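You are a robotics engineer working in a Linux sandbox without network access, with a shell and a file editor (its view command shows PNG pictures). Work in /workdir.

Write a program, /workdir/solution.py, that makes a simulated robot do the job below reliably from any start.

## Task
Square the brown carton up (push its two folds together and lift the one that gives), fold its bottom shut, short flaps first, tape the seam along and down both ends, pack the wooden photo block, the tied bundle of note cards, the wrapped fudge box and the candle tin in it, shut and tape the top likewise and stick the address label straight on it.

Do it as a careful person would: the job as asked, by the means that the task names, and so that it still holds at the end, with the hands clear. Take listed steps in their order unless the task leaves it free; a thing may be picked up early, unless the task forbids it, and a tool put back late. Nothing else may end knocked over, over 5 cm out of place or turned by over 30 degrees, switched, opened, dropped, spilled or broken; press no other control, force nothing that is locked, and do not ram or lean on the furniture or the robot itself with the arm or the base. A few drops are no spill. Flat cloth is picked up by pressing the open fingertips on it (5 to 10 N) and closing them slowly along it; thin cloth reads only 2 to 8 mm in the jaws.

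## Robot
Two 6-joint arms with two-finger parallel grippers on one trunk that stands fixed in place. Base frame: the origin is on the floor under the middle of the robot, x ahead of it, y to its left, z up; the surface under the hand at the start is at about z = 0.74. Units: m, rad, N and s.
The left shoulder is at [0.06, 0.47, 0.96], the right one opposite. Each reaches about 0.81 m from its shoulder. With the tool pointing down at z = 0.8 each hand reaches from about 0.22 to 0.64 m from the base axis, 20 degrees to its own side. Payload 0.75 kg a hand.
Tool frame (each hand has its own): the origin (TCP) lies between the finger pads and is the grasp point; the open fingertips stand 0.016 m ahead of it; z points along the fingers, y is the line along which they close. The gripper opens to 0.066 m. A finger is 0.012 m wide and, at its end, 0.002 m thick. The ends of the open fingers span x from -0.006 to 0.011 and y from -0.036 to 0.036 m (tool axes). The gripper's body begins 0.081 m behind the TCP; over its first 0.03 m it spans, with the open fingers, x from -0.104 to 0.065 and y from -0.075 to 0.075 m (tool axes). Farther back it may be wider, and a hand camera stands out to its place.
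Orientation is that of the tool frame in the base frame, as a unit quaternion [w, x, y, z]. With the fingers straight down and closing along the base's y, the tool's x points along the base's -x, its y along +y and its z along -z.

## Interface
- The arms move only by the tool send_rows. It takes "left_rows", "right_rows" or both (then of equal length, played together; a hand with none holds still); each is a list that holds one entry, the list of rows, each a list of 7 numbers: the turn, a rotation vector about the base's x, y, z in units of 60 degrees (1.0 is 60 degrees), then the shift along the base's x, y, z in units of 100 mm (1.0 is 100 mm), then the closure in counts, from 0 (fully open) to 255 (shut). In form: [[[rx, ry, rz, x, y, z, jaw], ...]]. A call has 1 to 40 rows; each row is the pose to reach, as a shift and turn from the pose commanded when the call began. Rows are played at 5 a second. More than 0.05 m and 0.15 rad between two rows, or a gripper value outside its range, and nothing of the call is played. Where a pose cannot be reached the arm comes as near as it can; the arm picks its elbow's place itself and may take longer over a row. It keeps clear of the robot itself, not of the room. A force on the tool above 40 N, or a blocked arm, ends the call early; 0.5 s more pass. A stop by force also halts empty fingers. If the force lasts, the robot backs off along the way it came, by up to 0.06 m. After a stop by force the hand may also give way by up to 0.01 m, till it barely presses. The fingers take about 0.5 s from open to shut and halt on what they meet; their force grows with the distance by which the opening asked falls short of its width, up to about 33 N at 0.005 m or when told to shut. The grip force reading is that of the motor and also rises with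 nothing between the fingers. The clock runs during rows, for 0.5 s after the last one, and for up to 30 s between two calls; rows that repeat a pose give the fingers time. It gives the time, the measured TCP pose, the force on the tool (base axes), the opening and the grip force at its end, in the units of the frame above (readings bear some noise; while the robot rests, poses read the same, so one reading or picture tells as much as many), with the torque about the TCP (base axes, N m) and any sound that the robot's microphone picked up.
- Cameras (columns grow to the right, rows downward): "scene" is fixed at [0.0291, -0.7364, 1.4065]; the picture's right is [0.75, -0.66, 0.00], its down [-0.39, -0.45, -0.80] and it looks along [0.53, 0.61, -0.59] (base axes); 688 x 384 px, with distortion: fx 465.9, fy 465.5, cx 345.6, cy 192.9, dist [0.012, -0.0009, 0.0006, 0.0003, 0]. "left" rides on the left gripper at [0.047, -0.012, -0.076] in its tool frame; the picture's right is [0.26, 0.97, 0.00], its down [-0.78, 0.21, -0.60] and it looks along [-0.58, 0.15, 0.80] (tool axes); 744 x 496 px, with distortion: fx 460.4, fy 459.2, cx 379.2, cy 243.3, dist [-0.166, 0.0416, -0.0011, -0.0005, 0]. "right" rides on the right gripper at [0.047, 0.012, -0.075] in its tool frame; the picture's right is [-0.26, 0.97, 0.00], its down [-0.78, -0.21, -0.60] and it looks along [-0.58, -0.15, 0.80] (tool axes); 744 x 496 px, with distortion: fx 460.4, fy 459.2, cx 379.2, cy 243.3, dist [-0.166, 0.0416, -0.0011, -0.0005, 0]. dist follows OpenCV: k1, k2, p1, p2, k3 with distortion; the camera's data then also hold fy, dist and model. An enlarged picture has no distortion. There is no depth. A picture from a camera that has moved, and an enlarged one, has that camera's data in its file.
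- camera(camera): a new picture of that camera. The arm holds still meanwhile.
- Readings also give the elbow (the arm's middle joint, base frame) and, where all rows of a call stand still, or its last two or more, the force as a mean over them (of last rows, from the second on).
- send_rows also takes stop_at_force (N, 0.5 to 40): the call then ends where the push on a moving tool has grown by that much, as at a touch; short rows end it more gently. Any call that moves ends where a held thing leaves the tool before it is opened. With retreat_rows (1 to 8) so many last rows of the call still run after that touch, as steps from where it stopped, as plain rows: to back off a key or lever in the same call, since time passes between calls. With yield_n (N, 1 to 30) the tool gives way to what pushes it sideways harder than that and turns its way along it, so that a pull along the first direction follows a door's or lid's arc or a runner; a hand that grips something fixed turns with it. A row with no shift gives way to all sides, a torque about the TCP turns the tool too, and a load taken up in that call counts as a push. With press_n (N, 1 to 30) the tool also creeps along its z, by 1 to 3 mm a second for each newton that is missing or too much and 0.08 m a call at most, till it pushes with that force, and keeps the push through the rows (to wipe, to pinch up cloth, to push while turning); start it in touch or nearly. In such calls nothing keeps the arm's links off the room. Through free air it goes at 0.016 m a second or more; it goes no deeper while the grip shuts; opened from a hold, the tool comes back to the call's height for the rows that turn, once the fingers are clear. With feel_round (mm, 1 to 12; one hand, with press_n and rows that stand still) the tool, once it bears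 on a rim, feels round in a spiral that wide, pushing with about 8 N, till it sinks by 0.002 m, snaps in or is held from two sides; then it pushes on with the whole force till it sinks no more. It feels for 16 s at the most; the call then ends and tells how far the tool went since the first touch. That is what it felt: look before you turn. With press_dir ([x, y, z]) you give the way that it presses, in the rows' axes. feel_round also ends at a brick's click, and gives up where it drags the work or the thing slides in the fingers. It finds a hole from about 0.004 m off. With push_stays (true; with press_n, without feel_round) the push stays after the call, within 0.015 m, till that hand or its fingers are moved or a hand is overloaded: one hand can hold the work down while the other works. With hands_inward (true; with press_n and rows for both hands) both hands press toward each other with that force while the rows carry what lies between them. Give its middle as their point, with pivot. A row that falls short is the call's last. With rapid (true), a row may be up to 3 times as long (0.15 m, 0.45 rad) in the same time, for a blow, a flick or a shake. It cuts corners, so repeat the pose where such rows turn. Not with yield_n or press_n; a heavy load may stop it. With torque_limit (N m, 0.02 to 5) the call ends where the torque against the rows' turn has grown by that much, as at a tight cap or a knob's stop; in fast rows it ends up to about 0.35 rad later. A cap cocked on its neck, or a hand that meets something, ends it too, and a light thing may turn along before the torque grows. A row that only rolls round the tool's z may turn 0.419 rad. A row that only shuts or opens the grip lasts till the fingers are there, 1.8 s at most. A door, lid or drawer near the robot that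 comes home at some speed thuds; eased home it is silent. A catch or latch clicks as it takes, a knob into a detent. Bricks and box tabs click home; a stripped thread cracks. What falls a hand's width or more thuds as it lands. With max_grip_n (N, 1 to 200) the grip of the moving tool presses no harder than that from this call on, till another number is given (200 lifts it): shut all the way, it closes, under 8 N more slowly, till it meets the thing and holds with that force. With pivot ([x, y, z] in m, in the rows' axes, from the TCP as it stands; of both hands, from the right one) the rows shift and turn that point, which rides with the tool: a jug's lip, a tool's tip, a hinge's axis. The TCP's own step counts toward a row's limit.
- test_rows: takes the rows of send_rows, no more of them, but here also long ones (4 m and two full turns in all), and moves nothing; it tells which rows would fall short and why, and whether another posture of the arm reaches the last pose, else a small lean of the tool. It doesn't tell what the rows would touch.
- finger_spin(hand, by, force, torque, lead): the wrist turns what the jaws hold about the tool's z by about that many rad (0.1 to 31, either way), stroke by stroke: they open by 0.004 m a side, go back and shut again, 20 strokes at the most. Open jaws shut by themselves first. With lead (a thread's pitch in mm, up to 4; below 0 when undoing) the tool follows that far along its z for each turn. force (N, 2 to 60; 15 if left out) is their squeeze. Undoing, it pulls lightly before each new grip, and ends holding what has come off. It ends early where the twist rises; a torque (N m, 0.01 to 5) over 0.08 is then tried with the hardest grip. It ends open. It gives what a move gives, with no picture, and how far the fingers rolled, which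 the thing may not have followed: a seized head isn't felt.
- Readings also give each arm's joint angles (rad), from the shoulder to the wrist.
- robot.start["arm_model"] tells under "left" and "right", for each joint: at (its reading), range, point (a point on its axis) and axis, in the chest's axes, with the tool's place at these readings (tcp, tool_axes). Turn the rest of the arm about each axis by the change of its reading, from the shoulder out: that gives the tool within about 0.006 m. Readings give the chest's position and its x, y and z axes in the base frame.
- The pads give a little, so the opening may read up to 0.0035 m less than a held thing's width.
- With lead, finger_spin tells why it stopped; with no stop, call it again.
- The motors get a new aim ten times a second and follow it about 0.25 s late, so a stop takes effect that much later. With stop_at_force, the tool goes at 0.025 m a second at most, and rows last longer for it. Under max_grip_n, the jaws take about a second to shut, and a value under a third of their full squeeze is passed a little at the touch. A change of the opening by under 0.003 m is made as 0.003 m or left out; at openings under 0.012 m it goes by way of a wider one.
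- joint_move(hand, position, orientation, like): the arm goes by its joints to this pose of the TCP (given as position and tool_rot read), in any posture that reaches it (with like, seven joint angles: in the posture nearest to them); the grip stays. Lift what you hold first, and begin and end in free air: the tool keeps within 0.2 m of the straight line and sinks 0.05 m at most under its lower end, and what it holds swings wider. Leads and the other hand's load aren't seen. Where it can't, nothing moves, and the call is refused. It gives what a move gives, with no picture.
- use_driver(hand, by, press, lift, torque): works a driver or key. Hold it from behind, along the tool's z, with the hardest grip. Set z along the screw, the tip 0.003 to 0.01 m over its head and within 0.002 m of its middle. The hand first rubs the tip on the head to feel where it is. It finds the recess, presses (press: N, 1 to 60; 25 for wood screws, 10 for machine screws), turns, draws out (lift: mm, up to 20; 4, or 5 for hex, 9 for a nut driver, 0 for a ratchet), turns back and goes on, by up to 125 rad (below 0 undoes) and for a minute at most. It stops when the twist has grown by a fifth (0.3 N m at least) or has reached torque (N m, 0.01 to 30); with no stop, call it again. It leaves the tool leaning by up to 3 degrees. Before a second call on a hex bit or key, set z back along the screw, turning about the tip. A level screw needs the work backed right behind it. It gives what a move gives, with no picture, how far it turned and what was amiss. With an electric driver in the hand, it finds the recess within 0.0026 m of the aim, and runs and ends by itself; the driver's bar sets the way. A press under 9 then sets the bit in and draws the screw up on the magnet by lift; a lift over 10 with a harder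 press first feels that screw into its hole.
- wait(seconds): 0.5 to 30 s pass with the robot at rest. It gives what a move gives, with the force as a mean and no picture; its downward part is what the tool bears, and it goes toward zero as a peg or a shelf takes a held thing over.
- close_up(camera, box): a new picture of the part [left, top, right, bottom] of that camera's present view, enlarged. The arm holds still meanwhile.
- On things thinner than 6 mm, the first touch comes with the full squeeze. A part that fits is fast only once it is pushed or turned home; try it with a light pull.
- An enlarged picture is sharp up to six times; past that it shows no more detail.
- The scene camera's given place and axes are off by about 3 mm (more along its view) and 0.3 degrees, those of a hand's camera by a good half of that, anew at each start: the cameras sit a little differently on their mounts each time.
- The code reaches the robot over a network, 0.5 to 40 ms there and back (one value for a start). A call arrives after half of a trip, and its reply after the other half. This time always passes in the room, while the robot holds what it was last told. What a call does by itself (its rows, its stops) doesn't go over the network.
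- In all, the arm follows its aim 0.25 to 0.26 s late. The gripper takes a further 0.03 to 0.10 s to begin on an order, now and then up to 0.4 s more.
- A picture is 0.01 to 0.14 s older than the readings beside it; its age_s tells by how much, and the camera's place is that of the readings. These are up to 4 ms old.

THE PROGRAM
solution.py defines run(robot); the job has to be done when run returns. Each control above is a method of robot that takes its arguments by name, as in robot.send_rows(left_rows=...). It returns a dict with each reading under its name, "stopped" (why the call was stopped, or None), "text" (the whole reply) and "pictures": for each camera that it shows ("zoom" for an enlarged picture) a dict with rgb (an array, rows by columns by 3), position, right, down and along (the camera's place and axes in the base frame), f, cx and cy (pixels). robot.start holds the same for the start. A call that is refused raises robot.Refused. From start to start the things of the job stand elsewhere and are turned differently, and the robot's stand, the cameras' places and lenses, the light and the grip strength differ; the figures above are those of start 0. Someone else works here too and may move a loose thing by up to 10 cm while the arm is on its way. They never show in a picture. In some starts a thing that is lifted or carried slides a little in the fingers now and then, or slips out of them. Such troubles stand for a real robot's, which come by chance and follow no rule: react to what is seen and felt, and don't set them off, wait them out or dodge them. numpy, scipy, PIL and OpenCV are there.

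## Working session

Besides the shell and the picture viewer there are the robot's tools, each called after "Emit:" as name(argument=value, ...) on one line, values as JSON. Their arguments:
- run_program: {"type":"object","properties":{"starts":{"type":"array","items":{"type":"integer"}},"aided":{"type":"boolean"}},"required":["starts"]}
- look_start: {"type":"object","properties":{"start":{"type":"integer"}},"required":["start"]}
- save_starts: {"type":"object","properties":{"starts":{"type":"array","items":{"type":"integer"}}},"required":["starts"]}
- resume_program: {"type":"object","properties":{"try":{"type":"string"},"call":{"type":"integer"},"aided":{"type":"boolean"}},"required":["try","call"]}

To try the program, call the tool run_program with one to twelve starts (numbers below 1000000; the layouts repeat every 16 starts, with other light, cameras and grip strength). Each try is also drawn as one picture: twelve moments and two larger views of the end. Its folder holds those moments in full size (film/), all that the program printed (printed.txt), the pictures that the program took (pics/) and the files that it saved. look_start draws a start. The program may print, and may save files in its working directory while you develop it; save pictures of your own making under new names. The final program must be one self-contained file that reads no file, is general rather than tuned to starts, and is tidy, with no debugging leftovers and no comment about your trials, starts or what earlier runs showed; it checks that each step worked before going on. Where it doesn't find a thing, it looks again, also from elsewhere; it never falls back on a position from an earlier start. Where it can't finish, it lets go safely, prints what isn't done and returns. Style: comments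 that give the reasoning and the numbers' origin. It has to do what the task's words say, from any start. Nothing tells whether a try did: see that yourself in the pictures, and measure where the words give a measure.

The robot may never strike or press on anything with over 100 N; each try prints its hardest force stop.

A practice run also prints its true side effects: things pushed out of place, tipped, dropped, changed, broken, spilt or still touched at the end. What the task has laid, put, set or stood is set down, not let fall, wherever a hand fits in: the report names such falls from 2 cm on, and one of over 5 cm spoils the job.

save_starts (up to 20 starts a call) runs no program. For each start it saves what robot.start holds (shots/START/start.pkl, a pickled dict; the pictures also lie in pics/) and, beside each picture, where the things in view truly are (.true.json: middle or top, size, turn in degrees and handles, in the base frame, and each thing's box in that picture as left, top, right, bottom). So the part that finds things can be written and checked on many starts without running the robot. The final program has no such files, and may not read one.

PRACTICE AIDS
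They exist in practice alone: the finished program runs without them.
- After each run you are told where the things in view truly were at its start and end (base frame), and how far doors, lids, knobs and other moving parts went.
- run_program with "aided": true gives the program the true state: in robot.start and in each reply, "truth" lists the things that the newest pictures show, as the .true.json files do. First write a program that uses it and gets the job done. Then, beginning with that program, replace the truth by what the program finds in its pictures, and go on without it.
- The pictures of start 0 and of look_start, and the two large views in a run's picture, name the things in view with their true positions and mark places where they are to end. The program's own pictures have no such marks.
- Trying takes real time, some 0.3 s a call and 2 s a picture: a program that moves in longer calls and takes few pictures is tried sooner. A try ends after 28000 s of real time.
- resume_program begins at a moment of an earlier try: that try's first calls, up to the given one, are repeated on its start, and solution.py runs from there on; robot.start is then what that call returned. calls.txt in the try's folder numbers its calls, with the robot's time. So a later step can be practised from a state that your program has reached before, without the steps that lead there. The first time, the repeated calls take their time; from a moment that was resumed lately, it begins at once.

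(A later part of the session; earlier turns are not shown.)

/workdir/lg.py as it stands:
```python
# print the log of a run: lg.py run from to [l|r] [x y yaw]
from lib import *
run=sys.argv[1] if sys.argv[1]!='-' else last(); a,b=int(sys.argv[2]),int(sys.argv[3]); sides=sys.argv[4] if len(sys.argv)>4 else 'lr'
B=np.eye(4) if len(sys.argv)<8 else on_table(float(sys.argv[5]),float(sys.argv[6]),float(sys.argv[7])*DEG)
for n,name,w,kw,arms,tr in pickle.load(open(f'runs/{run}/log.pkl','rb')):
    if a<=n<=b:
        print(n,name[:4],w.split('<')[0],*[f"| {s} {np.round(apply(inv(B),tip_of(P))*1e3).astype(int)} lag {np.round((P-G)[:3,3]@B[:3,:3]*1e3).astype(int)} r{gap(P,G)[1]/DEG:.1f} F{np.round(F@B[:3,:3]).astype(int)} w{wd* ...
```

```bash
cd /workdir && cat src/i_carry.py src/l_pack.py; export OMP_NUM_THREADS=1 OPENBLAS_NUM_THREADS=1; python lg.py 101_start76 153 172 r
```

```text
PEEK = pose((0.045, 0, -0.1))  # from a grasp to where the camera sees the thing clear of the fingers


def grasps(ware):
    """Pairs (cost, tool pose in the ware's axes) for taking it across its narrow side, by its upper part."""
    return [(abs(lean) / 100 + abs(side) / 25, at_tip(Z * ware.grip_level, R))
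            for turn in range(0, 360, 30 if ware.round else 180) for lean in range(-24, 25, 8) for side in (-7, 0, 7)
            for R in [rot_z(turn * DEG) @ aim(-Z, X) @ rot_y(lean * DEG) @ rot_x(side * DEG)]]


def grasp_merit(bench, arm, ware, T):
    """The fingers must keep off what is to stay in place, but may brush a loose neighbour."""
    sweep = Sweep(Hand(arm, P, ware.width + 0.012) for P in (T, shifted(T, 0.035 * Z), T @ PEEK))
    loose = bench.solids(t for t in bench.wares + [bench.flat] if t is not ware)
    merit = sweep.merit([solid.grown(0.003) for solid in bench.fixtures()] + bench.solids([bench.box]), 0.012)
    return merit if merit <= 0 else min(merit, (clearance(sweep.points, loose) + 0.003) / 0.01)


def holds_on(bench, ware):
    """Each arm's best few ways to take a ware where it lies: pairs (cost, (arm, grasp))."""
    holds = []
    for arm in bench.arms:
        rated = [(cost, grasp_merit(bench, arm, ware, ware.T @ G), G) for cost, G in grasps(ware)]
        holds += sorted(((cost + 1 - merit, (arm, G)) for cost, merit, G in rated if merit > 0), key=lambda p: p[0])[:10]
    return holds


def pick_up(bench, arm, ware, G):
    bench.park(bench.other(arm))
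    bench.travel(arm, ware.T @ G @ PEEK, jaw=OPEN)
    bench.confirm(ware, bench.picture(arm, ware))
    T = ware.T @ G
    bench.go(arm, shifted(T, 0.03 * Z), jaw=ware.width + 0.012)
    bench.settle(arm)
    bench.go(arm, T, step=0.01)
    if arm.lag[2] < 0.005:
        bench.grip(arm, SHUT, max_grip_n=12)  # 5 times the heaviest ware's need, and too little to dent a box
    if not -0.006 < arm.width - ware.width < 0.004:
        bench.grip(arm, ware.width + 0.012)
        bench.shift(arm, 0.05 * Z)
        raise Failed(f"the fingers miss the {ware.name}")
    bench.hold(arm, ware, G, 0.08)
    bench.shift(arm, 0.03 * Z, step=0.015)


def put_down(bench, arm, T, on_top=False):
    """Lower the held ware to the tool pose T, let go and rise. Tells whether it got down, not onto another thing.

    It may have slid in the fingers by as much as they reach down its sides, and then lands that much earlier.
    """
    ware = arm.thing
    for height in (0.022, 0.011, 0):
        bench.go(arm, shifted(T, height * Z), step=0.012 if height else 0.005)
        if arm.lag[2] > 0.007:
            break
        if height:
            bench.settle(arm, tries=1)
    down = arm.pose[2, 3] - T[2, 3] < 0.016
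    if not (down or on_top):
        bench.shift(arm, 0.03 * Z)
        raise Failed(f"the {ware.name} comes down on something")
    bench.release(arm, ware.width + 0.008)
    bench.shift(arm, 0.035 * Z, step=0.012)
    return down


def move_ware(bench, ware, places, use=lambda place: 1):
    """Take a ware to the best of the pairs (cost, place); use(place) tells how well a place serves."""
    options = [(a + b, (*hold, place)) for a, hold in holds_on(bench, ware) for b, place in places]

    def merit(option):
        arm, G, place = option
        value = 1.4 * grasp_merit(bench, arm, ware, on_table(*place) @ G) - 0.4  # here there is a choice, so no tight fit
        return value if value <= 0 else min(value, use(place))

    arm, G, place = choose(options, merit, f"moving the {ware.name}")
    pick_up(bench, arm, ware, G)
    T = on_table(*place) @ G
    bench.travel(arm, shifted(T, 0.03 * Z))
    put_down(bench, arm, T)


def free_places(bench, ware, busy, cost):
    """The best places, by cost(places), for a ware: on the table, off the points `busy` and with room for fingers."""
    places = np.stack(np.meshgrid(np.arange(bench.front + 0.03, 0.62, 0.012), np.arange(-0.3, bench.edge - 0.03, 0.012),
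                                  np.arange(0, 180, 45) * DEG), -1).reshape(-1, 3)
    body, bays = (spread_out(part.skin(0.02), places) for part in (ware.parts[0], ware.bay))

    def room(points, solids):
        flat = points.reshape(-1, 3)
        return np.min([solid.distance(flat) for solid in solids], axis=0).reshape(len(places), -1).min(1)

    def off(points):
        return cKDTree(np.r_[points[:, :2], [[9, 9]]]).query(body[..., :2])[0].min(1)

    others = [other for other in bench.wares if other is not ware and other.place is not None]
    loose = bench.solids(others + [bench.flat, bench.box])
    inside = np.minimum(body[..., 0].min(1) - bench.front, bench.edge - body[..., 1].max(1))
    free = (inside > 0.008) & (off(busy) > 0.016) & (room(body, loose) > 0.008) & (room(body, bench.fixtures()) > 0.02)
    hemmed = room(body, [other.bay.moved(other.T) for other in others] + TRUNK) < 0
    costs = cost(places) + 0.3 * (off(bench.wanted) < 0.02) + 0.3 * (room(bays, loose) < 0) + 0.3 * hemmed
    best = np.flatnonzero(free)[np.argsort(costs[free])]
    # Neighbouring places are alike, so beyond the first few only every fifth is kept.
    return [(costs[i], places[i]) for i in np.r_[best[:20], best[20:300:5]]]


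def move_aside(bench, ware, busy):
    """Off the points `busy`, and to the left where there is room."""
    if clearance(busy, ware.solids) < 0.01:
        move_ware(bench, ware, free_places(bench, ware, busy, lambda p: 0.5 * (bench.edge - p[:, 1])))


def clear_table(bench):
    """The wares are easiest to get at while the carton lies flat, so they go now where no step will meet them."""
    for ware in sorted(bench.wares, key=lambda ware: -ware.place[1]):
        with contextlib.suppress(NoRoom):
            bench.attempt(move_aside, ware, bench.wanted)
    bench.see_wares()


def make_room(bench, sweep):
    """Move the wares that are in the way of a step aside."""
    for _ in range(10):
        blocking = [ware for ware in bench.wares if ware.place is not None and clearance(sweep.low, ware.solids) < 0.01]
        if not blocking:
            return
        costs = {ware: min([cost for cost, _ in holds_on(bench, ware)], default=9) for ware in blocking}
        bench.attempt(move_aside, min(blocking, key=lambda ware: costs[ware] - 3 * ware.place[1]), sweep.low)
        bench.see_wares()
    raise Failed("the wares stay in the way")


def plan_shove(bench, thing, place, holds):
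    """Plan to slide a thing to a place with one of the holds: pairs (cost, hands in the thing's axes).

    Gives the hands and the stations on the way, and clears that way.
    """
    A, B = thing.T, on_table(*place)
    aside = [shifted(A, d) for d in (0.04 * Y, -0.04 * Y, -0.04 * X)] + [shifted(B, -0.1 * X)]
    vias = [[], [pose(B[:3, 3], A[:3, :3])], [pose(A[:3, 3], B[:3, :3])]] + [[via] for via in aside]

    def sweep(option):
        hands, stations = option
        way = [A] + [F for a, b in zip([A] + stations, stations) for F in line(a, b, 0.03, 0.15)]
        return (Sweep(hand._replace(T=F @ shifted(hand.T, 0.045 * Z) @ pose(-0.03 * Z)) for F in (A, B) for hand in hands) +
                Sweep((hand._replace(T=F @ hand.T) for F in way for hand in hands),
                      (part.moved(F) for F in way[1:] for part in thing.parts)))

    fixtures = bench.fixtures(thing) + bench.solids([bench.box] * (thing is not bench.box))
    fixtures = [solid.grown(-0.004) for solid in fixtures]  # the thing may lie right beside them at first
    options = [(cost + 0.05 * len(via), (hands, via + [B])) for cost, hands in holds for via in vias]
    option = choose(options, lambda option: sweep(option).merit(fixtures, 0.015), f"moving the {thing.name}")
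    make_room(bench, sweep(option))
    return option


def plan_stage(bench, thing, place, holds):
    """The same, but for only a part of the way if no one hold stays within reach for all of it."""
    for share in (1, 0.7, 0.5, 0.25):
        with contextlib.suppress(NoRoom):
            return plan_shove(bench, thing, place_of(blend(thing.T, on_table(*place), share)), holds)
    raise NoRoom(f"there is no room or reach for moving the {thing.name}")


def shove(bench, thing, hands, stations):
    """The hands have hold of the thing; take it through the stations. Their pushes turn with it."""
    way = [F for a, b in zip([thing.T] + stations, stations) for F in line(a, b, 0.012, 0.06)]
    bench.play({hand.arm: [F @ hand.T for F in way] for hand in hands},
               pushes={hand.arm: [(F @ inv(thing.T))[:3, :3] @ hand.arm.push for F in way] for hand in hands})
    bench.settle(*(hand.arm for hand in hands), within=0.004, tries=1)
    thing.place = place_of(way[-1])


def is_at(thing, place, slack=1.0):
    distance, angle = gap(thing.T, on_table(*place))
    return distance < 0.012 * slack and angle < 5 * DEG * slack


FLOOR = 0.0075  # the box's floor is two layers of card
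# Where each ware is set down in the box, and the end that it is then pushed to. The hand's rail fits between the
# short flaps only near the middle. The two low wares go to the ends, where the short flaps dip in when they are folded.
SLOTS = [((-0.018, 0), -1), ((0.012, 0), 1), ((0, 0.032), 0), ((0, -0.036), 0)]


def in_box(x, y, z, lean=0):
    """The hand reaching into the box, with its camera toward the robot."""
    return at_tip(vec(x, y, FLOOR + z), aim(-Z, -X) @ rot_y(lean * DEG))


def way_in(box, ware, slot, lean):
    """Down into the box nearer its middle, so that the ware can't catch on the rim, then over to the slot."""
    x, y = slot
    return [box.T @ in_box(x, y * share, ware.grip_level + z, lean)
            for share, z in ((0.6, 0.13), (0.6, 0.066), (0.6, 0.055), (1, 0.043), (1, 0.033), (1, 0))]


def packing_sweep(bench, box):
    hands = [Hand(bench.right, T, OPEN) for ware, (slot, _) in zip(bench.wares, SLOTS) for T in way_in(box, ware, slot, 0)]
    return Sweep(hands, box.solids + [FOOT.moved(box.T)])


def push_to_end(bench, ware, x, end):
    """The shut fingers go down behind the ware and open, which pushes it on beyond where the hand could go."""
    arm, B = bench.right, bench.box.T
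    behind = x - end * (ware.width / 2 + 0.008)
    bench.go(arm, B @ in_box(behind, 0, 0.042), jaw=SHUT)
    bench.settle(arm)
    bench.go(arm, B @ in_box(behind, 0, 0.0095), step=0.01)
    bench.go(arm, B @ in_box(end * 0.008, 0, 0.0095), step=0.005)
    for jaw in (0.022, 0.044, OPEN, 0.055):
        bench.grip(arm, jaw)
    bench.go(arm, B @ in_box(0, 0, 0.045))


def plan_packing(bench, ware, slot):
    """The hand's lean in the box, and a function that rates a place of the ware and gives the best grasp there."""
    arm, box = bench.right, bench.box
    solids = [solid.grown(-0.003) for solid in box.solids]
    lean = choose([(abs(lean) / 100, lean) for lean in (0, -5, 5, -10, 10)],
                  lambda lean: Sweep(Hand(arm, T, OPEN) for T in way_in(box, ware, slot, lean)).merit(solids, 0.012),
                  f"packing the {ware.name}")
    holds = [pose(-FLOOR * Z, rot_z(turn * DEG)) @ in_box(0, 0, ware.grip_level, lean)
             for turn in range(0, 360, 30 if ware.round else 180)]

    def best_hold(place):
        return max(((grasp_merit(bench, arm, ware, on_table(*place) @ G), G) for G in holds), key=lambda pair: pair[0])

    return lean, best_hold


def pack(bench, ware, slot, end):
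    arm, box = bench.right, bench.box
    if ware.place is None:  # it has slipped out over the box and lies in it
        return
    best_hold = plan_packing(bench, ware, slot)[1]
    if best_hold(ware.place)[0] < 0.6:  # then it is first brought within the right hand's reach
        near = vec(bench.front + 0.07, box.place[1] + 0.22)
        places = free_places(bench, ware, np.zeros((0, 3)), lambda p: 2 * np.linalg.norm(p[:, :2] - near, axis=1))
        move_ware(bench, ware, places, lambda place: best_hold(place)[0])
    bench.see_box(loose=(0, 1))
    lean, best_hold = plan_packing(bench, ware, slot)
    merit, G = best_hold(ware.place)
    if merit <= 0:
        raise Moved(f"the {ware.name} lies awkwardly")
    pick_up(bench, arm, ware, G)
    way = way_in(box, ware, slot, lean)
    bench.travel(arm, way[0])
    bench.settle(arm)
    for T in way[1:-1]:
        bench.go(arm, T, step=0.015)
        if arm.lag[2] > 0.006 and T is not way[-2]:  # in the last step it may already stand on another ware
            bench.go(arm, way[0])
            raise Failed("the hand catches on the box")
    on_floor = put_down(bench, arm, way[-1], on_top=True)
    ware.place = None
    if end and on_floor:
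        push_to_end(bench, ware, slot[0], end)
    bench.go(arm, way[2], way[0])


def find_fallen(bench, ware):
    """A ware that slipped out over the open box is looked for in there first."""
    box = bench.box
    if box and box.rim == RIM_UPRIGHT and clearance(ware.T[None, :3, 3], [FOOT.moved(box.T)]) < 0.03:
        picture = bench.view([bench.right], ware, apply(box.T, FLOOR * Z), Z, 0.34)
        inside = ware.moved(pose(FLOOR * Z))
        if inside.find([picture], box.place[:2] - 0.08, box.place[:2] + 0.08):
            if clearance(inside.T[None, :3, 3], [FOOT.moved(box.T)]) <= 0:
                ware.place = None
    if ware.place is not None:
        bench.seek(ware)
    ware.fallen = False


def open_up(bench):
    bench.see_wares()
    bench.attempt(spread_long_flaps)
    bench.attempt(pull_box, bench.spots["pack"])
    bench.wanted = np.zeros((0, 3))


def pack_all(bench):
    for ware, slot in zip(bench.wares, SLOTS):
        bench.attempt(pack, ware, *slot)
153 came view | r [ 365 -315 1014] lag [0 0 1] r0.6 F[2 2 1] w66
154 send drag_flat | r [ 419 -292  790] lag [ 1 -1  0] r0.2 F[-4 -2  1] w66
155 send drag_flat | r [ 412 -293  752] lag [-5 -2  2] r1.0 F[-8 -4 29] w65
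156 send shove | r [ 380 -285  753] lag [ 6 -5  2] r0.9 F[6 1 8] w66
157 send settle | r [ 379 -285  753] lag [ 5 -5  2] r0.7 F[ 6 -3 18] w66
158 send drag_flat | r [ 371 -276  800] lag [-3  4 -1] r0.9 F[ 1 -1 -3] w66
159 send view | r [ 323 -303 1014] lag [1 0 1] r0.3 F[2 1 1] w66
160 came view | r [ 323 -303 1014] lag [1 0 1] r0.3 F[2 1 1] w66
161 send view | r [ 322 -304 1014] lag [-1 -1  0] r0.4 F[2 2 1] w66
162 came view | r [ 322 -304 1014] lag [-1 -1  0] r0.4 F[2 2 1] w66
163 send park | r [ 322 -304 1013] lag [-1 -1  0] r0.6 F[1 1 2] w66
164 send park | r [ 272 -580 1042] lag [ 2  0 -2] r0.6 F[-3  1 -3] w66
165 send view | r [ 334 -303 1014] lag [ 0 -1  1] r0.3 F[2 2 0] w66
166 came view | r [ 334 -303 1014] lag [ 0 -1  1] r0.3 F[2 2 0] w66
167 send drag_flat | r [ 385 -278  791] lag [0 0 1] r0.3 F[-4 -1  1] w66
168 send drag_flat | r [ 379 -281  752] lag [-6 -3  2] r1.1 F[-7 -5 27] w65
169 send shove | r [ 377 -281  753] lag [ 3 -1  2] r0.9 F[6 2 9] w66
170 send drag_flat | r [ 373 -280  801] lag [-1  0  0] r0.3 F[-1  0 -3] w66
171 send view | r [ 323 -303 1014] lag [1 0 1] r0.5 F[2 1 2] w66
172 came view | r [ 323 -303 1014] lag [1 0 1] r0.5 F[2 1 2] w66
```

```bash
cd /workdir && cat src/d_arm.py
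```

```text
# A soft joint comes to rest short of its aim: by its friction (rad, against the way it last moved) and by its
# share of the weight (rad per N m). Both are this arm type's figures, from commanded against read angles.
FRICTION_LAG = vec(4.3, 11.0, 9.3, 3.5, 2.7, 5.5) * 1e-3
WEIGHT_LAG = vec(0.0, 2.0, 2.1, 12.0, 7.7, 0.0) * 1e-3
SOFTNESS = vec(13.5, 4.0, 4.5, 13.0, 6.0, 50.0) * 1e-3  # rad per N m that a joint gives under a push


def at_tip(p, R):
    """The tool pose that puts the fingertips at p."""
    return pose(p - R[:, 2] * TIP, R)


def tip_of(T):
    return T[:3, 3] + T[:3, 2] * TIP


def hand_at(p, toward_x, toward_y, closing):
    """The fingertips at p, pointing down, with the hand leaning toward x and y by these angles (degrees)."""
    return at_tip(vec(*p), aim(-vec(math.tan(toward_x * DEG), math.tan(toward_y * DEG), 1), closing))


def joint_gap(a, b):
    """The length of a move by the joints; the first three carry the hand farther."""
    return np.abs((b - a) * vec(1.6, 1.6, 1.6, 1, 1, 1)).max(-1)


def joint_line(a, b, step=0.12):
    """Joint angles from a (left out) to b, by default in steps that fit a row each."""
    return np.linspace(a, b, max(1, math.ceil(joint_gap(a, b) / step)) + 1)[1:]


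def quaternion(R):
    x, y, z, w = Rotation.from_matrix(R).as_quat()
    return [float(w), float(x), float(y), float(z)]


class Arm:
    """One arm. `read` and `cmd` are in the motors' terms; `pose` and `goal` are true poses in the room."""

    def __init__(self, side, start):
        self.side = side
        self.motors, self.chain = (Chain(start["arm_model"][side], np.array(start["chest position"]), side)
                                   for _ in range(2))  # as the readings have it, and as it truly stands
        self.offset = np.zeros(6)  # true minus read joint angles, found by calibration
        self.way = np.zeros(6)  # -1..1: the way each joint last moved
        self.trim = np.zeros(6)  # what settling has added to the command
        self.carry()
        self.relax()
        self.jaw = OPEN
        self.astray = True  # the robot's commanded pose is known only roughly; at the start the arm has sagged from it
        self.take(start)
        self.mount = inv(self.read) @ View(start["pictures"][side]).T
        self.rest()

    def take(self, reply):
        s = self.side
        w, x, y, z = reply[s + "_tool_rot"]
        self.read = pose(reply[s + "_position"], Rotation.from_quat([x, y, z, w]).as_matrix())
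        joints = np.delete(np.array(reply[s + "_joint angles"]), 2) * self.chain.sign
        self.flip = joints[4] < 0
        q = self.motors.ik(self.read, self.flip)
        self.q_read = joints if q is None or np.abs(q - joints).max() > 0.02 else q
        self.force = np.array(reply[s + "_contact_force"])
        self.torque = np.array(reply[s + "_ft_torque"])
        self.width = reply[s + "_gripper_width"]

    @property
    def q(self):
        return self.q_read + self.offset

    @property
    def pose(self):
        return self.chain.fk(self.q)

    @property
    def tip(self):
        return tip_of(self.pose)

    @property
    def lag(self):
        """How far the tool is from where it was sent."""
        return self.pose[:3, 3] - self.goal[:3, 3]

    def rest(self):
        """The commanded pose is the measured one, as after a stop."""
        self.cmd, self.goal, self.q_goal = self.read.copy(), self.pose, self.q
        self.way, self.trim = np.zeros(6), np.zeros(6)

    def ease(self, T, flip=False):
        """How far the joints stay from their limits at this pose (rad); below 0 it is out of reach."""
        q = self.chain.ik(T, flip)
        return -1.0 if q is None else min(self.chain.margin(q - self.offset), abs(q[4]) - 0.15)

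    def skin(self, q, width):
        """Points on the hand, on what it holds and round the forearm, which is about 0.07 m thick."""
        elbow, wrist, T, axes = self.chain.links(q)
        forearm = np.linspace(wrist, elbow, 7)[:, None] + 0.038 * np.array([-Z, axes[1], -axes[1]])
        return np.r_[apply(T, np.r_[HAND_SKIN, finger_skin(width), self.held]), forearm.reshape(-1, 3)]

    @property
    def solids(self):
        elbow, wrist, T, _ = self.chain.links(self.q)
        back, half, thick = np.transpose(FINGER)
        fingers = [block(-np.interp(b, back, half), np.interp(b, back, half),
                         *sorted(side * (self.width / 2 + vec(0, np.interp(b, back, thick)))), TIP - b, TIP - b + 0.023)
                   for b in (0.023, 0.046, 0.069, 0.092) for side in (-1, 1)]
        return put(HAND + fingers, T) + [rod(wrist, elbow, 0.04), rod(elbow, self.chain.shoulder, 0.045)]

    def carry(self, thing=None, grasp=np.eye(4), load=0.0):
        """Note what the hand holds, the tool's pose in that thing's axes, and its mass."""
        self.thing, self.grasp, self.load = thing, grasp, load
        parts = put(thing.parts, inv(grasp)) if thing else []
        self.held = np.concatenate([part.skin(0.03) for part in parts] or [np.zeros((0, 3))])
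        self.load_at = self.held.mean(0) if thing else np.zeros(3)

    @property
    def cargo(self):
        return put(self.thing.parts, self.pose @ inv(self.grasp)) if self.thing else []

    def relax(self):
        self.push, self.push_at = np.zeros(3), vec(0, 0, TIP)  # the force that the tool is to exert, and where

    def command(self, T):
        """The motor angles to ask for so that the tool comes to rest at the true pose T."""
        q = self.chain.ik(T, self.flip)
        if q is None or self.chain.margin(q - self.offset) < -0.1:
            raise Failed(f"the {self.side} arm can't reach {np.round(T[:3, 3], 3)}")
        self.way = np.clip(self.way + (q - self.q_goal) / 0.003, -1, 1)
        self.trim *= np.exp(-np.abs(q - self.q_goal) / 0.1)
        self.goal, self.q_goal = T, q
        sag = WEIGHT_LAG * self.chain.weight_torques(q, self.load, self.load_at)
        give = SOFTNESS * self.chain.push_torques(q, self.push, self.push_at)
        q = q - self.offset - sag + give + FRICTION_LAG * self.way + self.trim
        return np.clip(q, self.chain.low + 0.01, self.chain.high - 0.01)


class Rig:
    """The robot: both arms, moved by true poses, and the cameras."""

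    def __init__(self, robot):
        self.robot = robot
        self.left, self.right = self.arms = [Arm(side, robot.start) for side in SIDES]
        self.heard = ""  # the sounds of the last call

    def call(self, name, **args):
        try:
            reply = getattr(self.robot, name)(**args)
        except self.robot.Refused as why:
            raise Failed(f"the robot refuses a call ({why})") from why
        self.heard = "".join(row for row in reply["text"].split("\n") if row.startswith("heard"))
        if "left_position" in reply:
            for arm in self.arms:
                arm.take(reply)
        return reply

    def play(self, paths, jaws=None, pushes=None, **options):
        """Move arms along lists of true poses, together; `jaws` gives new openings, `pushes` a push for each pose."""
        count = max(len(p) for p in paths.values())
        jaws = {arm: (jaws or {}).get(arm, arm.jaw) for arm in paths}
        steps = []
        last = {arm: arm.cmd for arm in paths}
        for i in range(count):
            for arm in pushes or ():
                arm.push = pushes[arm][i]
            to = {arm: arm.motors.fk(arm.command(p[min(i, len(p) - 1)])) for arm, p in paths.items()}
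            # A row may be 0.05 m and 0.15 rad long.
            n = max(len(line(last[arm], to[arm], 0.048, 0.145)) for arm in paths)
            steps += [{arm: blend(last[arm], to[arm], (k + 1) / n) for arm in paths} for k in range(n)]
            last = to
        for i in range(0, len(steps), 40):
            args = {}
            for arm in paths:
                rows = [np.r_[rotvec(s[arm][:3, :3] @ arm.cmd[:3, :3].T) / (60 * DEG),
                              (s[arm][:3, 3] - arm.cmd[:3, 3]) * 10, round(255 * (1 - jaws[arm] / OPEN))].tolist()
                        for s in steps[i:i + 40]]
                args[arm.side + "_rows"] = [rows]
            reply = self.call("send_rows", **args, **options)
            for arm in paths:
                arm.cmd, arm.jaw = steps[i:i + 40][-1][arm], jaws[arm]
            self.check(reply)

    def check(self, reply):
        if reply["stopped"] or "out of reach" in reply["text"]:
            for arm in self.arms:
                arm.rest()
                arm.astray = True
            raise Failed(f"a move ended early: {reply['stopped'] or 'out of reach'}")

    def go(self, arm, *poses, step=0.025, turn=0.1, jaw=None, **options):
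        """Straight lines through the poses."""
        path = []
        for T in poses:
            path += line(path[-1] if path else arm.goal, T, step, turn)
        self.play({arm: path}, None if jaw is None else {arm: jaw}, **options)

    def both(self, left, right, step=0.025, turn=0.1, jaws=None, **options):
        goals = dict(zip(self.arms, (left, right)))
        n = max(len(line(arm.goal, T, step, turn)) for arm, T in goals.items())
        self.play({arm: [blend(arm.goal, T, (i + 1) / n) for i in range(n)] for arm, T in goals.items()},
                  jaws, **options)

    def shift(self, arm, d, **options):
        self.go(arm, shifted(arm.goal, d), **options)

    def grip(self, arm, jaw, **options):
        self.play({arm: [arm.goal]}, {arm: jaw}, **options)

    def swing(self, arm, T):
        """Through free air by the joints, which keeps off the wrist's singular line."""
        q = arm.chain.ik(T, arm.flip)
        if q is None:
            raise Failed(f"the {arm.side} arm can't reach {np.round(T[:3, 3], 3)}")
        self.play({arm: [arm.chain.fk(p) for p in joint_line(arm.q_goal, q)]})

    def jump(self, arm, q):
        """A short joint_move. It can bend the wrist the other way, and it sets the commanded pose anew."""
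        before, arm.flip = arm.flip, q[4] < 0
        try:
            asked = arm.command(arm.chain.fk(q))
        finally:
            arm.flip = before
        T, like = arm.motors.fk(asked), np.insert(asked * arm.chain.sign, 2, 0).tolist()
        reply = self.call("joint_move", hand=arm.side, position=T[:3, 3].tolist(), orientation=quaternion(T[:3, :3]), like=like)
        arm.cmd, arm.astray = T, False
        self.check(reply)

    def regain(self):
        """Make sure that the commanded poses are known. Where that is refused, the measured pose is near enough."""
        for arm in self.arms:
            if arm.astray:
                try:
                    self.jump(arm, arm.q - vec(0, 0.05, 0, 0, 0, 0))
                except Failed:
                    arm.rest()

    def settle(self, *arms, within=0.0015, tries=2):
        """In free air: trim the command until the readings say that the tool is at its goal."""
        for _ in range(tries):
            off = [arm for arm in arms if np.linalg.norm(arm.lag) > within]
            if not off:
                return
            for arm in off:
                miss = np.clip(arm.q_goal - arm.q, -0.04, 0.04)
                # A joint that must turn back has to cross its friction band first.
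                back = (miss * arm.way < 0) & (np.abs(miss) > 0.002)
                arm.trim += np.where(miss * arm.way < 0, 0, 0.8 * miss)
                arm.way = np.where(back, 0.8 * np.sign(miss), arm.way)
            self.play({arm: [arm.goal] for arm in off})

    def look(self, source):
        """A picture from an arm's camera or, with None, from the scene camera; a hand's has its true pose."""
        name = source.side if source else "scene"
        return self.placed(View(self.call("camera", camera=name)["pictures"][name]), source)

    def zoom(self, source, box):
        reply = self.call("close_up", camera=source.side if source else "scene", box=[int(b) for b in box])
        return self.placed(View(reply["pictures"]["zoom"]), source)

    def placed(self, view, source):
        view.arm = source
        if source:
            view.q_read, view.width = source.q_read.copy(), source.width
            view.T = source.pose @ source.mount
        return view
```

```bash
cd /workdir && grep -vE "saw (fudge|candle|photo|note)" runs/101_start73/out.txt | awk -F'[][]' '($2>=235 && $2<=570) || /== mark|work/' | cut -c1-230 | head -90
```

```text
== mark 1 call 55 t 138
== mark 2 call 80 t 181
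    {'flat': [0.38, -0.06, -90.0, -65.0], 'work': [0.375, 0.0, -50.0], 'turn': [0.375, -0.04, -90.0], 'pack': [0.36, -0.27, -50.0]} 0.25000000000000006 0.35800000000000026
== mark 3 call 80 t 181
== mark 4 call 133 t 274
== mark 5 call 182 t 384
   bring_to_work done, cpu 4
== mark 6 call 200 t 439
[235]   saw box [0.373 0.002] [-50.  89.  88.  91.  53.  53.] sup 0.91 err [7.7 1.7] 0.4 | bb=52 fb=52 lb=88 lw=89 rb=89 @find<see_box<fold_long_flaps
[236] spy  [  0.365   0.    -50.   ] bb=52 fb=52 lb=88 lw=89 rb=89
== mark 7 call 236 t 567
[243]   saw tape gun [ 0.599 -0.441 16.587] sup 0.91 col 2.44 err [ 6.6 -2.3] -0.4 @confirm<take_gun<tape_once
[250]   right holds tape gun w=0.0229
[258]   saw box [0.373 0.002] [-50.  90.  87.  91.  53.  53.] sup 0.93 err [7.7 1.9] 0.4 | bb=52 fb=52 lb=88 lw=89 rb=89 @find<see_box<lay_tape
[264]   gun roller off [  2.6  -2.5 -12.6] w=0.0218
[271] ! ['heard: rip'] @ roll_tape<lay_tape
[275] ! ['heard: snap, rip'] @ roll_tape<lay_tape
[277] ! ['heard: rip'] @ roll_tape<lay_tape
[289] ! ['heard: snap, rip'] @ roll_tape<lay_tape
[298] ! ['heard: snap'] @ roll_tape<lay_tape
[318]   saw box [ 0.373 -0.002] [-49.  90.  90.  90.  90.  90.] sup 0.74 err [5.6 2.3] 0.5 | bb=90 fb=90 lb=90 lw=89 rb=90 @find<see_box<check_tape
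[323] RETRY: the tape isn't on the far end
[329]   saw tape gun [ 0.608 -0.442 16.539] sup 0.93 col 2.49 err [ 7.  -1.9] -0.5 @confirm<take_gun<tape_once
[336]   right holds tape gun w=0.0229
[344]   saw box [ 0.375 -0.003] [-49.  90.  90.  90.  90.  90.] sup 0.76 err [7.7 1.1] 0.6 | bb=90 fb=90 lb=90 lw=89 rb=90 @find<see_box<lay_tape
[350]   gun roller off [ -2.1  -3.1 -14.9] w=0.0218
[356] ! ['heard: rip'] @ roll_tape<lay_tape
[360] ! ['heard: snap, rip'] @ roll_tape<lay_tape
[362] ! ['heard: rip'] @ roll_tape<lay_tape
[379] ! ['heard: snap'] @ roll_tape<lay_tape
[399]   saw box [ 0.381 -0.011] [-49.  90.  90.  90.  90.  90.] sup 0.79 err [6.8 1.9] 0.2 | bb=90 fb=90 lb=90 lw=89 rb=90 @find<see_box<check_tape
[404] RETRY: the tape isn't on the near end
[410]   saw tape gun [ 0.618 -0.44  17.094] sup 0.92 col 2.49 err [ 6.7 -0.6] 0.1 @confirm<take_gun<tape_once
[416]   right holds tape gun w=0.0233
[424]   saw box [ 0.381 -0.011] [-49.  90.  90.  90.  90.  90.] sup 0.84 err [7.1 2.3] 0.2 | bb=90 fb=90 lb=90 lw=89 rb=90 @find<see_box<lay_tape
[430]   gun roller off [ -0.8  -3.6 -21.1] w=0.0218
[440] RETRY: the tape doesn't take on the box's end
[455]   saw tape gun [ 0.626 -0.442 17.209] sup 0.92 col 2.50 err [ 7.3 -0.1] 0.2 @confirm<take_gun<tape_once
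[462]   right holds tape gun w=0.0229
[470]   saw box [ 0.384 -0.015] [-49.  90.  90.  90.  90.  90.] sup 0.84 err [7.3 1.6] -0.0 | bb=90 fb=90 lb=90 lw=89 rb=90 @find<see_box<lay_tape
[476]   gun roller off [ -1.3  -4.3 -11.4] w=0.0218
[486] RETRY: the tape doesn't take on the box's end
[501]   saw tape gun [ 0.635 -0.442 17.527] sup 0.93 col 2.50 err [7.  0.6] 0.5 @confirm<take_gun<tape_once
[508]   right holds tape gun w=0.0229
[516]   saw box [ 0.387 -0.02 ] [-49.  90.  90.  90.  90.  90.] sup 0.87 err [7.5 1.8] 0.5 | bb=90 fb=90 lb=90 lw=89 rb=90 @find<see_box<lay_tape
[522]   gun roller off [ -1.8  -2.2 -33.6] w=0.0218
[528] ! ['heard: rip'] @ roll_tape<lay_tape
[550] ! ['heard: snap'] @ roll_tape<lay_tape
[570]   saw box [ 0.395 -0.03 ] [-48.  90.  90.  90.  90.  90.] sup 0.82 err [7.8 0.6] -0.2 | bb=90 fb=90 lb=90 lw=89 rb=90 @find<see_box<check_tape
== mark 8 call 576 t 1479
== mark 9 call 620 t 1588
== mark 10 call 666 t 1721
== mark 11 call 888 t 2109
   bring_to_work done, cpu 2
== mark 12 call 902 t 2136
== mark 13 call 939 t 2262
```

```bash
cd /workdir && cat fw.py; cat legs.py; cat lib.py | head -60; ls runs/101_start73 runs/101_start73/film
```

```text
# true roller per call: fw.py run from to
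from nw import *
if os.environ.get("GG"): exec(os.environ["GG"]); import nw; nw.GUN_GRIP=GUN_GRIP
run=sys.argv[1]; rng=[tuple(map(int,a.split('-'))) for a in sys.argv[2:]]
L=pickle.load(open(f'runs/{run}/log.pkl','rb')); txt=open(f'runs/{run}/out.txt').read(); snd={int(n):s for n,s in re.findall(r'\[(\d+)\] ! \[.heard: ([^\]]*)',txt)}
B=None
for n,name,w,kw,arms,tr in L:
    T={t['name']:t for t in tr or []}
    if 'brown carton inside' in T:
        t=T['brown carton inside']; y=t['yaw']*DEG
        if math.cos(y+50*DEG)<0: y+=math.pi
        B=pose((*t['top'][:2],0.909 if t['top'][2]>0.85 else 0.84),rot_z(y))
    if any(a<=n<=b for a,b in rng) and name=='send_rows' and 'red tape gun' in T:
        P,Gl,F,wd=arms[1]; G,r=true_gun(T['red tape gun'],P); G=inv(B)@G; nom=lambda A:np.round(apply(inv(B)@A@inv(GUN_GRIP),ROLLER)*1e3).astype(int)
        print(n,'true',np.round(apply(G,ROLLER)*1e3).astype(int),'hand',nom(P),'goal',nom(Gl),'sl',round(math.degrees(math.atan2(-G[0,0],-G[2,0]))),'turn',np.round(r[1:],1),f'w{wd*1e3:.1f}','F',np.round(F@B[:3,:3]).astype(int),'box',np.round(B[:2,3]*1e3).astype(int),snd.get(n,''))
from lib import *
ims=[]
for run in sys.argv[1:]:
    for v in [v for v in views(run) if 'check_tape' in v.where and 'see_box' not in v.where]:
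        im=cv2.resize(v.rgb[80:400,200:560],(225,200),interpolation=cv2.INTER_AREA); cv2.putText(im,f'{run[:3]}_{run[9:]} {v.n}',(3,14),0,0.45,(255,255,0)); ims.append(im)
tile(ims,min(len(ims),8))
import json,pickle,glob,os,sys,time
from PIL import Image
for _f in sorted(glob.glob('/workdir/src/[a-w]_*.py')): exec(compile(open(_f).read(),_f,'exec'))
np.set_printoptions(suppress=True,precision=4,linewidth=200)
def load(path):
    j=json.load(open(path.replace('.png','.json'))); j['rgb']=np.array(Image.open(path).convert('RGB')); return View(j)
def save(a,f='/workdir/v/m.png'): Image.fromarray(a).save(f)
class FakeRobot:
    def __init__(s,start): s.start=start
def fake_rig(n=0): return Rig(FakeRobot(pickle.load(open(f'/workdir/shots/{n}/start.pkl','rb'))))
def tile(ims,cols,w=None,f='/workdir/v/m.png'):
    if w: ims=[cv2.resize(i,(w,int(i.shape[0]*w/i.shape[1])),interpolation=cv2.INTER_AREA) for i in ims]
    H=max(i.shape[0] for i in ims);W=max(i.shape[1] for i in ims); M=np.zeros((H*((len(ims)+cols-1)//cols),W*cols,3),np.uint8)
    for k,i in enumerate(ims): M[(k//cols)*H:(k//cols)*H+i.shape[0],(k%cols)*W:(k%cols)*W+i.shape[1]]=i if i.ndim==3 else i[...,None]
    save(M,f)
def views(run,rig=None):
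    out=[]
    for f in sorted(glob.glob(f'/workdir/runs/{run}/views/*.pkl')):
        v=View.__new__(View); v.__dict__.update(pickle.load(open(f,'rb'))); v.rgb=cv2.imdecode(v.rgb,1); v.n=int(os.path.basename(f)[:4]); v.side=v.arm
        if v.arm:
            a=type('A',(),{})(); a.mount=v.mount; a.side=v.arm; v.arm=a
        out.append(v)
    return out
def last(): return sorted(os.listdir('/workdir/runs'))[-1]
def ortho(v,F,u0,u1,v0,v1,res=0.0005,grid=0.01):
    us=np.arange(u0,u1,res); vs=np.arange(v1,v0,-res)
    P=apply(F,np.stack(np.broadcast_arrays(us[None,:],vs[:,None],0.0),-1)); uv=v.project(P).astype(np.float32)
    im=cv2.remap(v.rgb,uv[...,0],uv[...,1],cv2.INTER_CUBIC)
    if grid:
        for a in np.arange(math.ceil(u0/grid),u1/grid):
            for b in np.arange(math.ceil(v0/grid),v1/grid):
                big=a%5==0 and b%5==0; c=(int(round((a*grid-u0)/res)),int(round((v1-b*grid)/res))); cv2.circle(im,c,2 if big else 1,(0,255,0) if big else (0,255,255),-1)
                if big: cv2.putText(im,f'{a*grid*1000:.0f},{b*grid*1000:.0f}',(c[0]+2,c[1]-3),0,0.33,(0,255,0))
    return im
def overlay(v,parts,col=(0,255,0),im=None):
    im=v.rgb.copy() if im is None else im; eye=v.T[:3,3]
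    for k,p in enumerate(parts):
        e=apply(p.T,p.edges(eye,0.006))
        if not len(e): continue
        keep=np.ones(len(e),bool)
        for j,q in enumerate(parts):
            if j!=k: keep&=~q.grown(-0.0005).hides(eye,e.mean(1))
        for a,b in v.project(e[keep]):
            if max(abs(a).max(),abs(b).max())<5000: cv2.line(im,tuple((a*16).astype(int)),tuple(((a+b)*8).astype(int)),col,1,cv2.LINE_AA,4)
    return im
def mark(run,k):
    class U(pickle.Unpickler):
        def persistent_load(s,n): return globals()[n]
    d=Bench.__new__(Bench); d.__dict__.update(U(open(f'/workdir/runs/{run}/marks/{k}.pkl','rb')).load())
    if d.box and not hasattr(d.box,'taped'): d.box.taped=False
    return d
runs/101_start73:
calls.txt
film
film.png
log.pkl
marks
out.txt
pics
printed.txt
solution.py
views

runs/101_start73/film:
00_0s.png
01_90s.png
02_215s.png
03_409s.png
04_745s.png
05_1044s.png
06_1289s.png
07_1680s.png
08_2138s.png
09_2512s.png
10_2940s.png
11_3326s.png
```

```bash
cd /workdir && export OMP_NUM_THREADS=1 OPENBLAS_NUM_THREADS=1; for r in runs/101_start* runs/100_start*; do echo "$r L$(( ${r##*start} % 16 )): $(grep -E 'gun roller|saw tape gun.*(take_gun|survey)' $r/out.txt | sed -E 's/.*roller off (\[[^]]*\]).*/R\1/; s/.*saw tape gun (\[[^]]*\]).*/G\1/' | tr -s ' ' | tr '\n' ' ' | cut -c1-260)"; done; python fw.py 101_start73 264-300
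```

```text
runs/101_start64 L0: G[ 0.625 -0.654 -4.715] G[ 0.626 -0.651 -4.631] R[ 2. -2.4 2.7] G[ 0.633 -0.656 -5.055] R[-1.2 -5.9 2.7] 
runs/101_start65 L1: G[ 0.589 -0.474 -6.472] G[ 0.588 -0.473 -6.644] R[2.9 2. 2.8] G[ 0.585 -0.477 -7.125] R[3.3 1.5 5.6] 
runs/101_start67 L3: G[ 0.652 -0.75 -0.644] G[ 0.652 -0.751 -0.53 ] R[ 1.4 -5.8 3.4] G[ 0.67 -0.748 -0.036] G[ 0.67 -0.748 0.009] 
runs/101_start69 L5: G[ 0.62 -0.532 2.616] G[ 0.62 -0.532 2.634] R[ 0.8 -2.3 2.8] 
runs/101_start71 L7: G[ 0.598 -0.522 0.46 ] G[ 0.598 -0.521 0.722] R[-2.3 -7.8 -4.1] G[ 0.602 -0.526 -0.011] R[-0.1 -6.9 -1.4] 
runs/101_start72 L8: G[ 0.692 -0.569 11.418] G[ 0.692 -0.568 11.71 ] R[-3.9 -6.1 -4. ] G[ 0.703 -0.575 11.01 ] R[-2.5 -5.5 -3. ] 
runs/101_start73 L9: G[ 0.599 -0.442 16.457] G[ 0.599 -0.441 16.587] R[ 2.6 -2.5 -12.6] G[ 0.608 -0.442 16.539] R[ -2.1 -3.1 -14.9] G[ 0.618 -0.44 17.094] R[ -0.8 -3.6 -21.1] G[ 0.626 -0.442 17.209] R[ -1.3 -4.3 -11.4] G[ 0.635 -0.442 17.527] R[ -1.8 -2.2 -33.6] G[ 0.646 -0.444 17
runs/101_start75 L11: G[ 0.638 -0.393 15.958] G[ 0.638 -0.394 15.972] R[ 0.4 -4.5 -2.6] G[ 0.642 -0.4 15.384] R[ 2.9 -4.5 2.3] 
runs/101_start76 L12: G[ 0.647 -0.637 5.45 ] G[ 0.647 -0.635 5.532] R[ 1.7 -5.7 -3.6] G[ 0.65 -0.64 5.035] R[-1.5 -5.2 -3. ] 
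runs/101_start77 L13: G[ 0.599 -0.521 9.538] G[ 0.599 -0.521 9.074] R[ 1.1 -5.2 -6.1] G[ 0.606 -0.524 9.129] R[ 3.3 -3.4 -5.3] 
runs/101_start78 L14: G[ 0.581 -0.502 9.137] G[ 0.581 -0.501 9.06 ] R[4.7 0.9 4.1] G[ 0.582 -0.502 9.128] R[ 0.9 -3.7 -0.1] 
runs/101_start79 L15: G[ 0.604 -0.525 1.158] G[ 0.604 -0.524 1.249] R[ 0.9 -2.5 -0.3] G[ 0.605 -0.526 1.483] R[ 1.9 -0.3 1.7] 
runs/100_start48 L0: G[ 0.627 -0.653 -4.811] G[ 0.627 -0.653 -4.628] R[ 2.2 -1.6 0.5] G[ 0.625 -0.655 -4.434] R[ 3.7 -3.7 -0.5] 
runs/100_start49 L1: G[ 0.59 -0.473 -6.66 ] G[ 0.59 -0.472 -6.534] R[3.9 1. 4.6] G[ 0.59 -0.475 -6.63 ] R[3.2 1.2 5.9] G[ 0.588 -0.474 -6.513] R[5.6 2.4 6.9] G[ 0.581 -0.478 -6.77 ] R[ 3.1 -1. 5.4] G[ 0.58 -0.482 -7.36 ] R[3. 0.3 4.7] G[ 0.575 -0.485 -7.808] R[1.4 1.8 2.4] 
runs/100_start50 L2: G[ 0.639 -0.478 22.237] G[ 0.639 -0.477 21.932] R[ 4.1 -0.4 0.3] G[ 0.646 -0.475 21.978] R[ 4.4 -0.6 2. ] 
runs/100_start51 L3: G[ 0.653 -0.749 -0.505] G[ 0.654 -0.749 -0.227] R[-0.9 -3.9 -4.9] 
runs/100_start52 L4: G[ 0.653 -0.633 5.998] G[ 0.652 -0.633 5.775] R[ 2.7 -5.6 -2.8] G[ 0.656 -0.641 5.471] R[ 1.3 -3.5 -2.8] 
runs/100_start53 L5: G[ 0.621 -0.532 2.567] G[ 0.62 -0.532 2.602] R[ 0.5 -2.4 2.9] G[ 0.622 -0.533 2.479] R[-0.9 -2.9 2.1] G[ 0.626 -0.533 2.355] R[ 4.8 -0.2 -6.3] 
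runs/100_start55 L7: G[ 0.598 -0.523 0.529] G[ 0.597 -0.523 0.521] R[ 0.8 -6.9 0.7] G[ 0.6 -0.526 -0.368] R[ 1.7 -5.4 -1.1] G[ 0.599 -0.532 -1.24 ] R[-0.3 -6.1 -0.4] 
runs/100_start57 L9: G[ 0.599 -0.442 16.654] G[ 0.599 -0.442 16.61 ] R[ 1. -5.6 -2.8] G[ 0.608 -0.444 16.389] G[ 0.611 -0.452 15.798] R[-1.6 -6.5 -4.2] 
runs/100_start58 L10: G[ 0.637 -0.599 9.841] G[ 0.637 -0.599 9.599] R[-0.3 -7.1 -1.1] G[ 0.646 -0.602 9.379] R[ 1.9 -6. -1.7] 
runs/100_start60 L12: G[ 0.648 -0.638 5.313] G[ 0.647 -0.637 5.171] R[ 3. -4.3 -3.9] G[ 0.648 -0.642 4.781] R[-0.2 -5.8 -3.9] G[ 0.65 -0.649 4.266] R[ 0.6 -4.8 -3.4] G[ 0.655 -0.654 3.966] R[ 0.8 -5.1 -4.1] G[ 0.66 -0.66 3.583] R[ 1.5 -4.8 -5.3] G[ 0.662 -0.666 2.884] R[ 1.7 -3.9 -
runs/100_start62 L14: G[ 0.58 -0.503 9.15 ] 
runs/100_start63 L15: G[ 0.603 -0.524 1.229] 
264 true [202  -3 -48] hand [203  -5 -40] goal [206  -4 -38] sl 0 turn [3.7 0.4] w21.8 F [ 0  0 -2] box [365   0] 
265 true [201  -2 -50] hand [203  -6 -42] goal [206  -4 -38] sl 0 turn [4.1 0.1] w21.8 F [-1  0 -2] box [365   0] 
266 true [203  -3 -50] hand [203  -6 -42] goal [206  -4 -38] sl 0 turn [3.8 0.5] w21.8 F [ 0  1 -2] box [365   0] 
267 true [202  -4 -51] hand [203  -7 -43] goal [206  -4 -38] sl 0 turn [3.9 0.5] w21.8 F [-1  0 -1] box [365   0] 
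268 true [140  -1 -58] hand [148  -7 -52] goal [147  -4 -50] sl 45 turn [4.7 0.1] w21.8 F [-2 -3 -1] box [365   0] 
269 true [118  -5 -73] hand [114  -9 -49] goal [123  -5 -50] sl 42 turn [3.7 6.7] w23.3 F [ 5  0 -1] box [365   0] 
270 true [118  -7 -78] hand [106  -9 -36] goal [116  -5 -35] sl 42 turn [ 3.4 12.4] w24.8 F [ 2 -4 -2] box [365   0] 
271 true [118  -2 -50] hand [104  -8  -4] goal [116  -5   1] sl 42 turn [ 4.1 13.8] w25.2 F [ 4  0 -9] box [365   0] rip'
272 true [119  -3 -30] hand [105  -7  17] goal [116  -5  23] sl 42 turn [ 3.9 14.2] w25.2 F [ 3  0 -9] box [365   0] 
273 true [119  -1  12] hand [125  -6  26] goal [124  -5  30] sl 29 turn [4.2 1.2] w21.8 F [ 1  0 -9] box [365   0] 
274 true [96 -1  6] hand [98 -7 21] goal [94 -5 26] sl 19 turn [4.3 1.6] w21.8 F [ 2  5 -5] box [365   0] 
275 true [94 -2  7] hand [103  -2  18] goal [94 -5 13] sl 20 turn [ 2.7 -0.8] w21.8 F [3 1 9] box [365   0] snap, rip'
276 true [96 -4  7] hand [105  -5  17] goal [94 -5 17] sl 20 turn [ 3.1 -0.7] w21.8 F [ 2  1 -1] box [365   0] 
277 true [63 -7  6] hand [70 -4 17] goal [65 -5 17] sl 11 turn [ 1.8 -1. ] w21.8 F [0 0 0] box [365   0] rip'
278 true [ 36 -10   7] hand [42 -1 18] goal [36 -5 18] sl 4 turn [-0.2 -0.9] w21.8 F [ 2 -3  3] box [365   0] 
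279 true [36 -9  7] hand [42 -1 18] goal [36 -5 18] sl 4 turn [-0.2 -0.9] w21.8 F [ 2 -3  4] box [365   0] 
280 true [36 -9  7] hand [42 -1 18] goal [36 -5 18] sl 4 turn [-0.2 -1. ] w21.8 F [ 2 -3  3] box [365   0] 
281 true [36 -9  7] hand [41  0 18] goal [36 -5 18] sl 4 turn [-0.2 -0.9] w21.8 F [ 2 -2  3] box [365   0] 
282 true [35 -9  7] hand [40 -1 18] goal [36 -5 18] sl 4 turn [-0.1 -0.9] w21.8 F [ 1 -2  3] box [365   0] 
283 true [  2 -15   8] hand [ 1 -4 19] goal [-5 -6 19] sl -12 turn [-1.1  0. ] w21.8 F [ 3 -2  3] box [365   0] 
284 true [-36 -19  10] hand [-44  -4  17] goal [-46  -6  19] sl -32 turn [-2.4  1.3] w21.8 F [ 2 -4  3] box [365   0] 
285 true [-77 -18  13] hand [-93  -7   8] goal [-91  -6  18] sl -58 turn [-1.9  4.3] w22.6 F [ 5 -4  1] box [365   0] 
286 true [-115  -16   10] hand [-122   -7   16] goal [-121   -6   16] sl -60 turn [-1.2 -0. ] w21.8 F [ 7 -5 -3] box [365   0] 
287 true [-113  -16  -22] hand [-122   -5  -17] goal [-122   -6  -18] sl -61 turn [-1.7  0.2] w21.8 F [-1  1 -1] box [365   0] 
288 true [-106  -12  -45] hand [-101   -3  -20] goal [-113   -6  -18] sl -58 turn [-1.1 -7.5] w23.7 F [-8  4 -5] box [365   0] 
289 true [-106   -7  -42] hand [-94   0  -9] goal [-113   -6   -3] sl -55 turn [ -0.5 -10.3] w24.4 F [-5  2 -8] box [365   0] snap, rip'
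290 true [-107   -6  -44] hand [-93   2 -10] goal [-113   -6  -11] sl -54 turn [ -1.2 -10.9] w24.4 F [ 1 -3 -2] box [365   0] 
291 true [-107   -7  -65] hand [-92   0 -32] goal [-113   -6  -26] sl -51 turn [ -0.4 -10.9] w24.4 F [-9  6 -6] box [365   0] 
292 true [-107   -4  -65] hand [-86   1 -33] goal [-112   -6  -27] sl -42 turn [  0.  -11.1] w24.4 F [-8  5 -7] box [365   0] 
293 true [-107   -7  -63] hand [-86   2 -33] goal [-112   -6  -27] sl -38 turn [ -1.  -10.4] w24.4 F [-8  6 -7] box [365   0] 
294 true [-112   -4  -60] hand [-85   1 -31] goal [-112   -6  -27] sl -34 turn [ -0.3 -11.4] w24.4 F [-8  6 -6] box [365   0] 
295 true [-111   -7  -55] hand [-85   0 -29] goal [-112   -6  -27] sl -30 turn [ -0.6 -10.7] w24.4 F [-7  5 -5] box [365   0] 
296 true [-113   -5  -54] hand [-86   0 -28] goal [-111   -6  -27] sl -27 turn [ -0.2 -10.6] w24.4 F [-7  5 -5] box [365   0] 
297 true [-117   -5  -53] hand [-87   0 -29] goal [-111   -6  -27] sl -22 turn [  0.1 -10.9] w24.4 F [-8  5 -4] box [365   0] 
298 true [-107   -5  -47] hand [-86   2 -15] goal [-112   -6  -18] sl -41 turn [ -0.7 -11.2] w24.4 F [ 6 -5 -3] box [365   0] snap'
299 true [-166  -15  -80] hand [-137   -8  -54] goal [-136   -7  -47] sl -27 turn [ -0.3 -11.1] w24.4 F [-7  5 -6] box [365   0] 
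300 true [-169   -8   16] hand [-155   -8   32] goal [-155   -7   43] sl -11 turn [ 1.4 -4.5] w22.9 F [-3  3 -6] box [365   0] 
```

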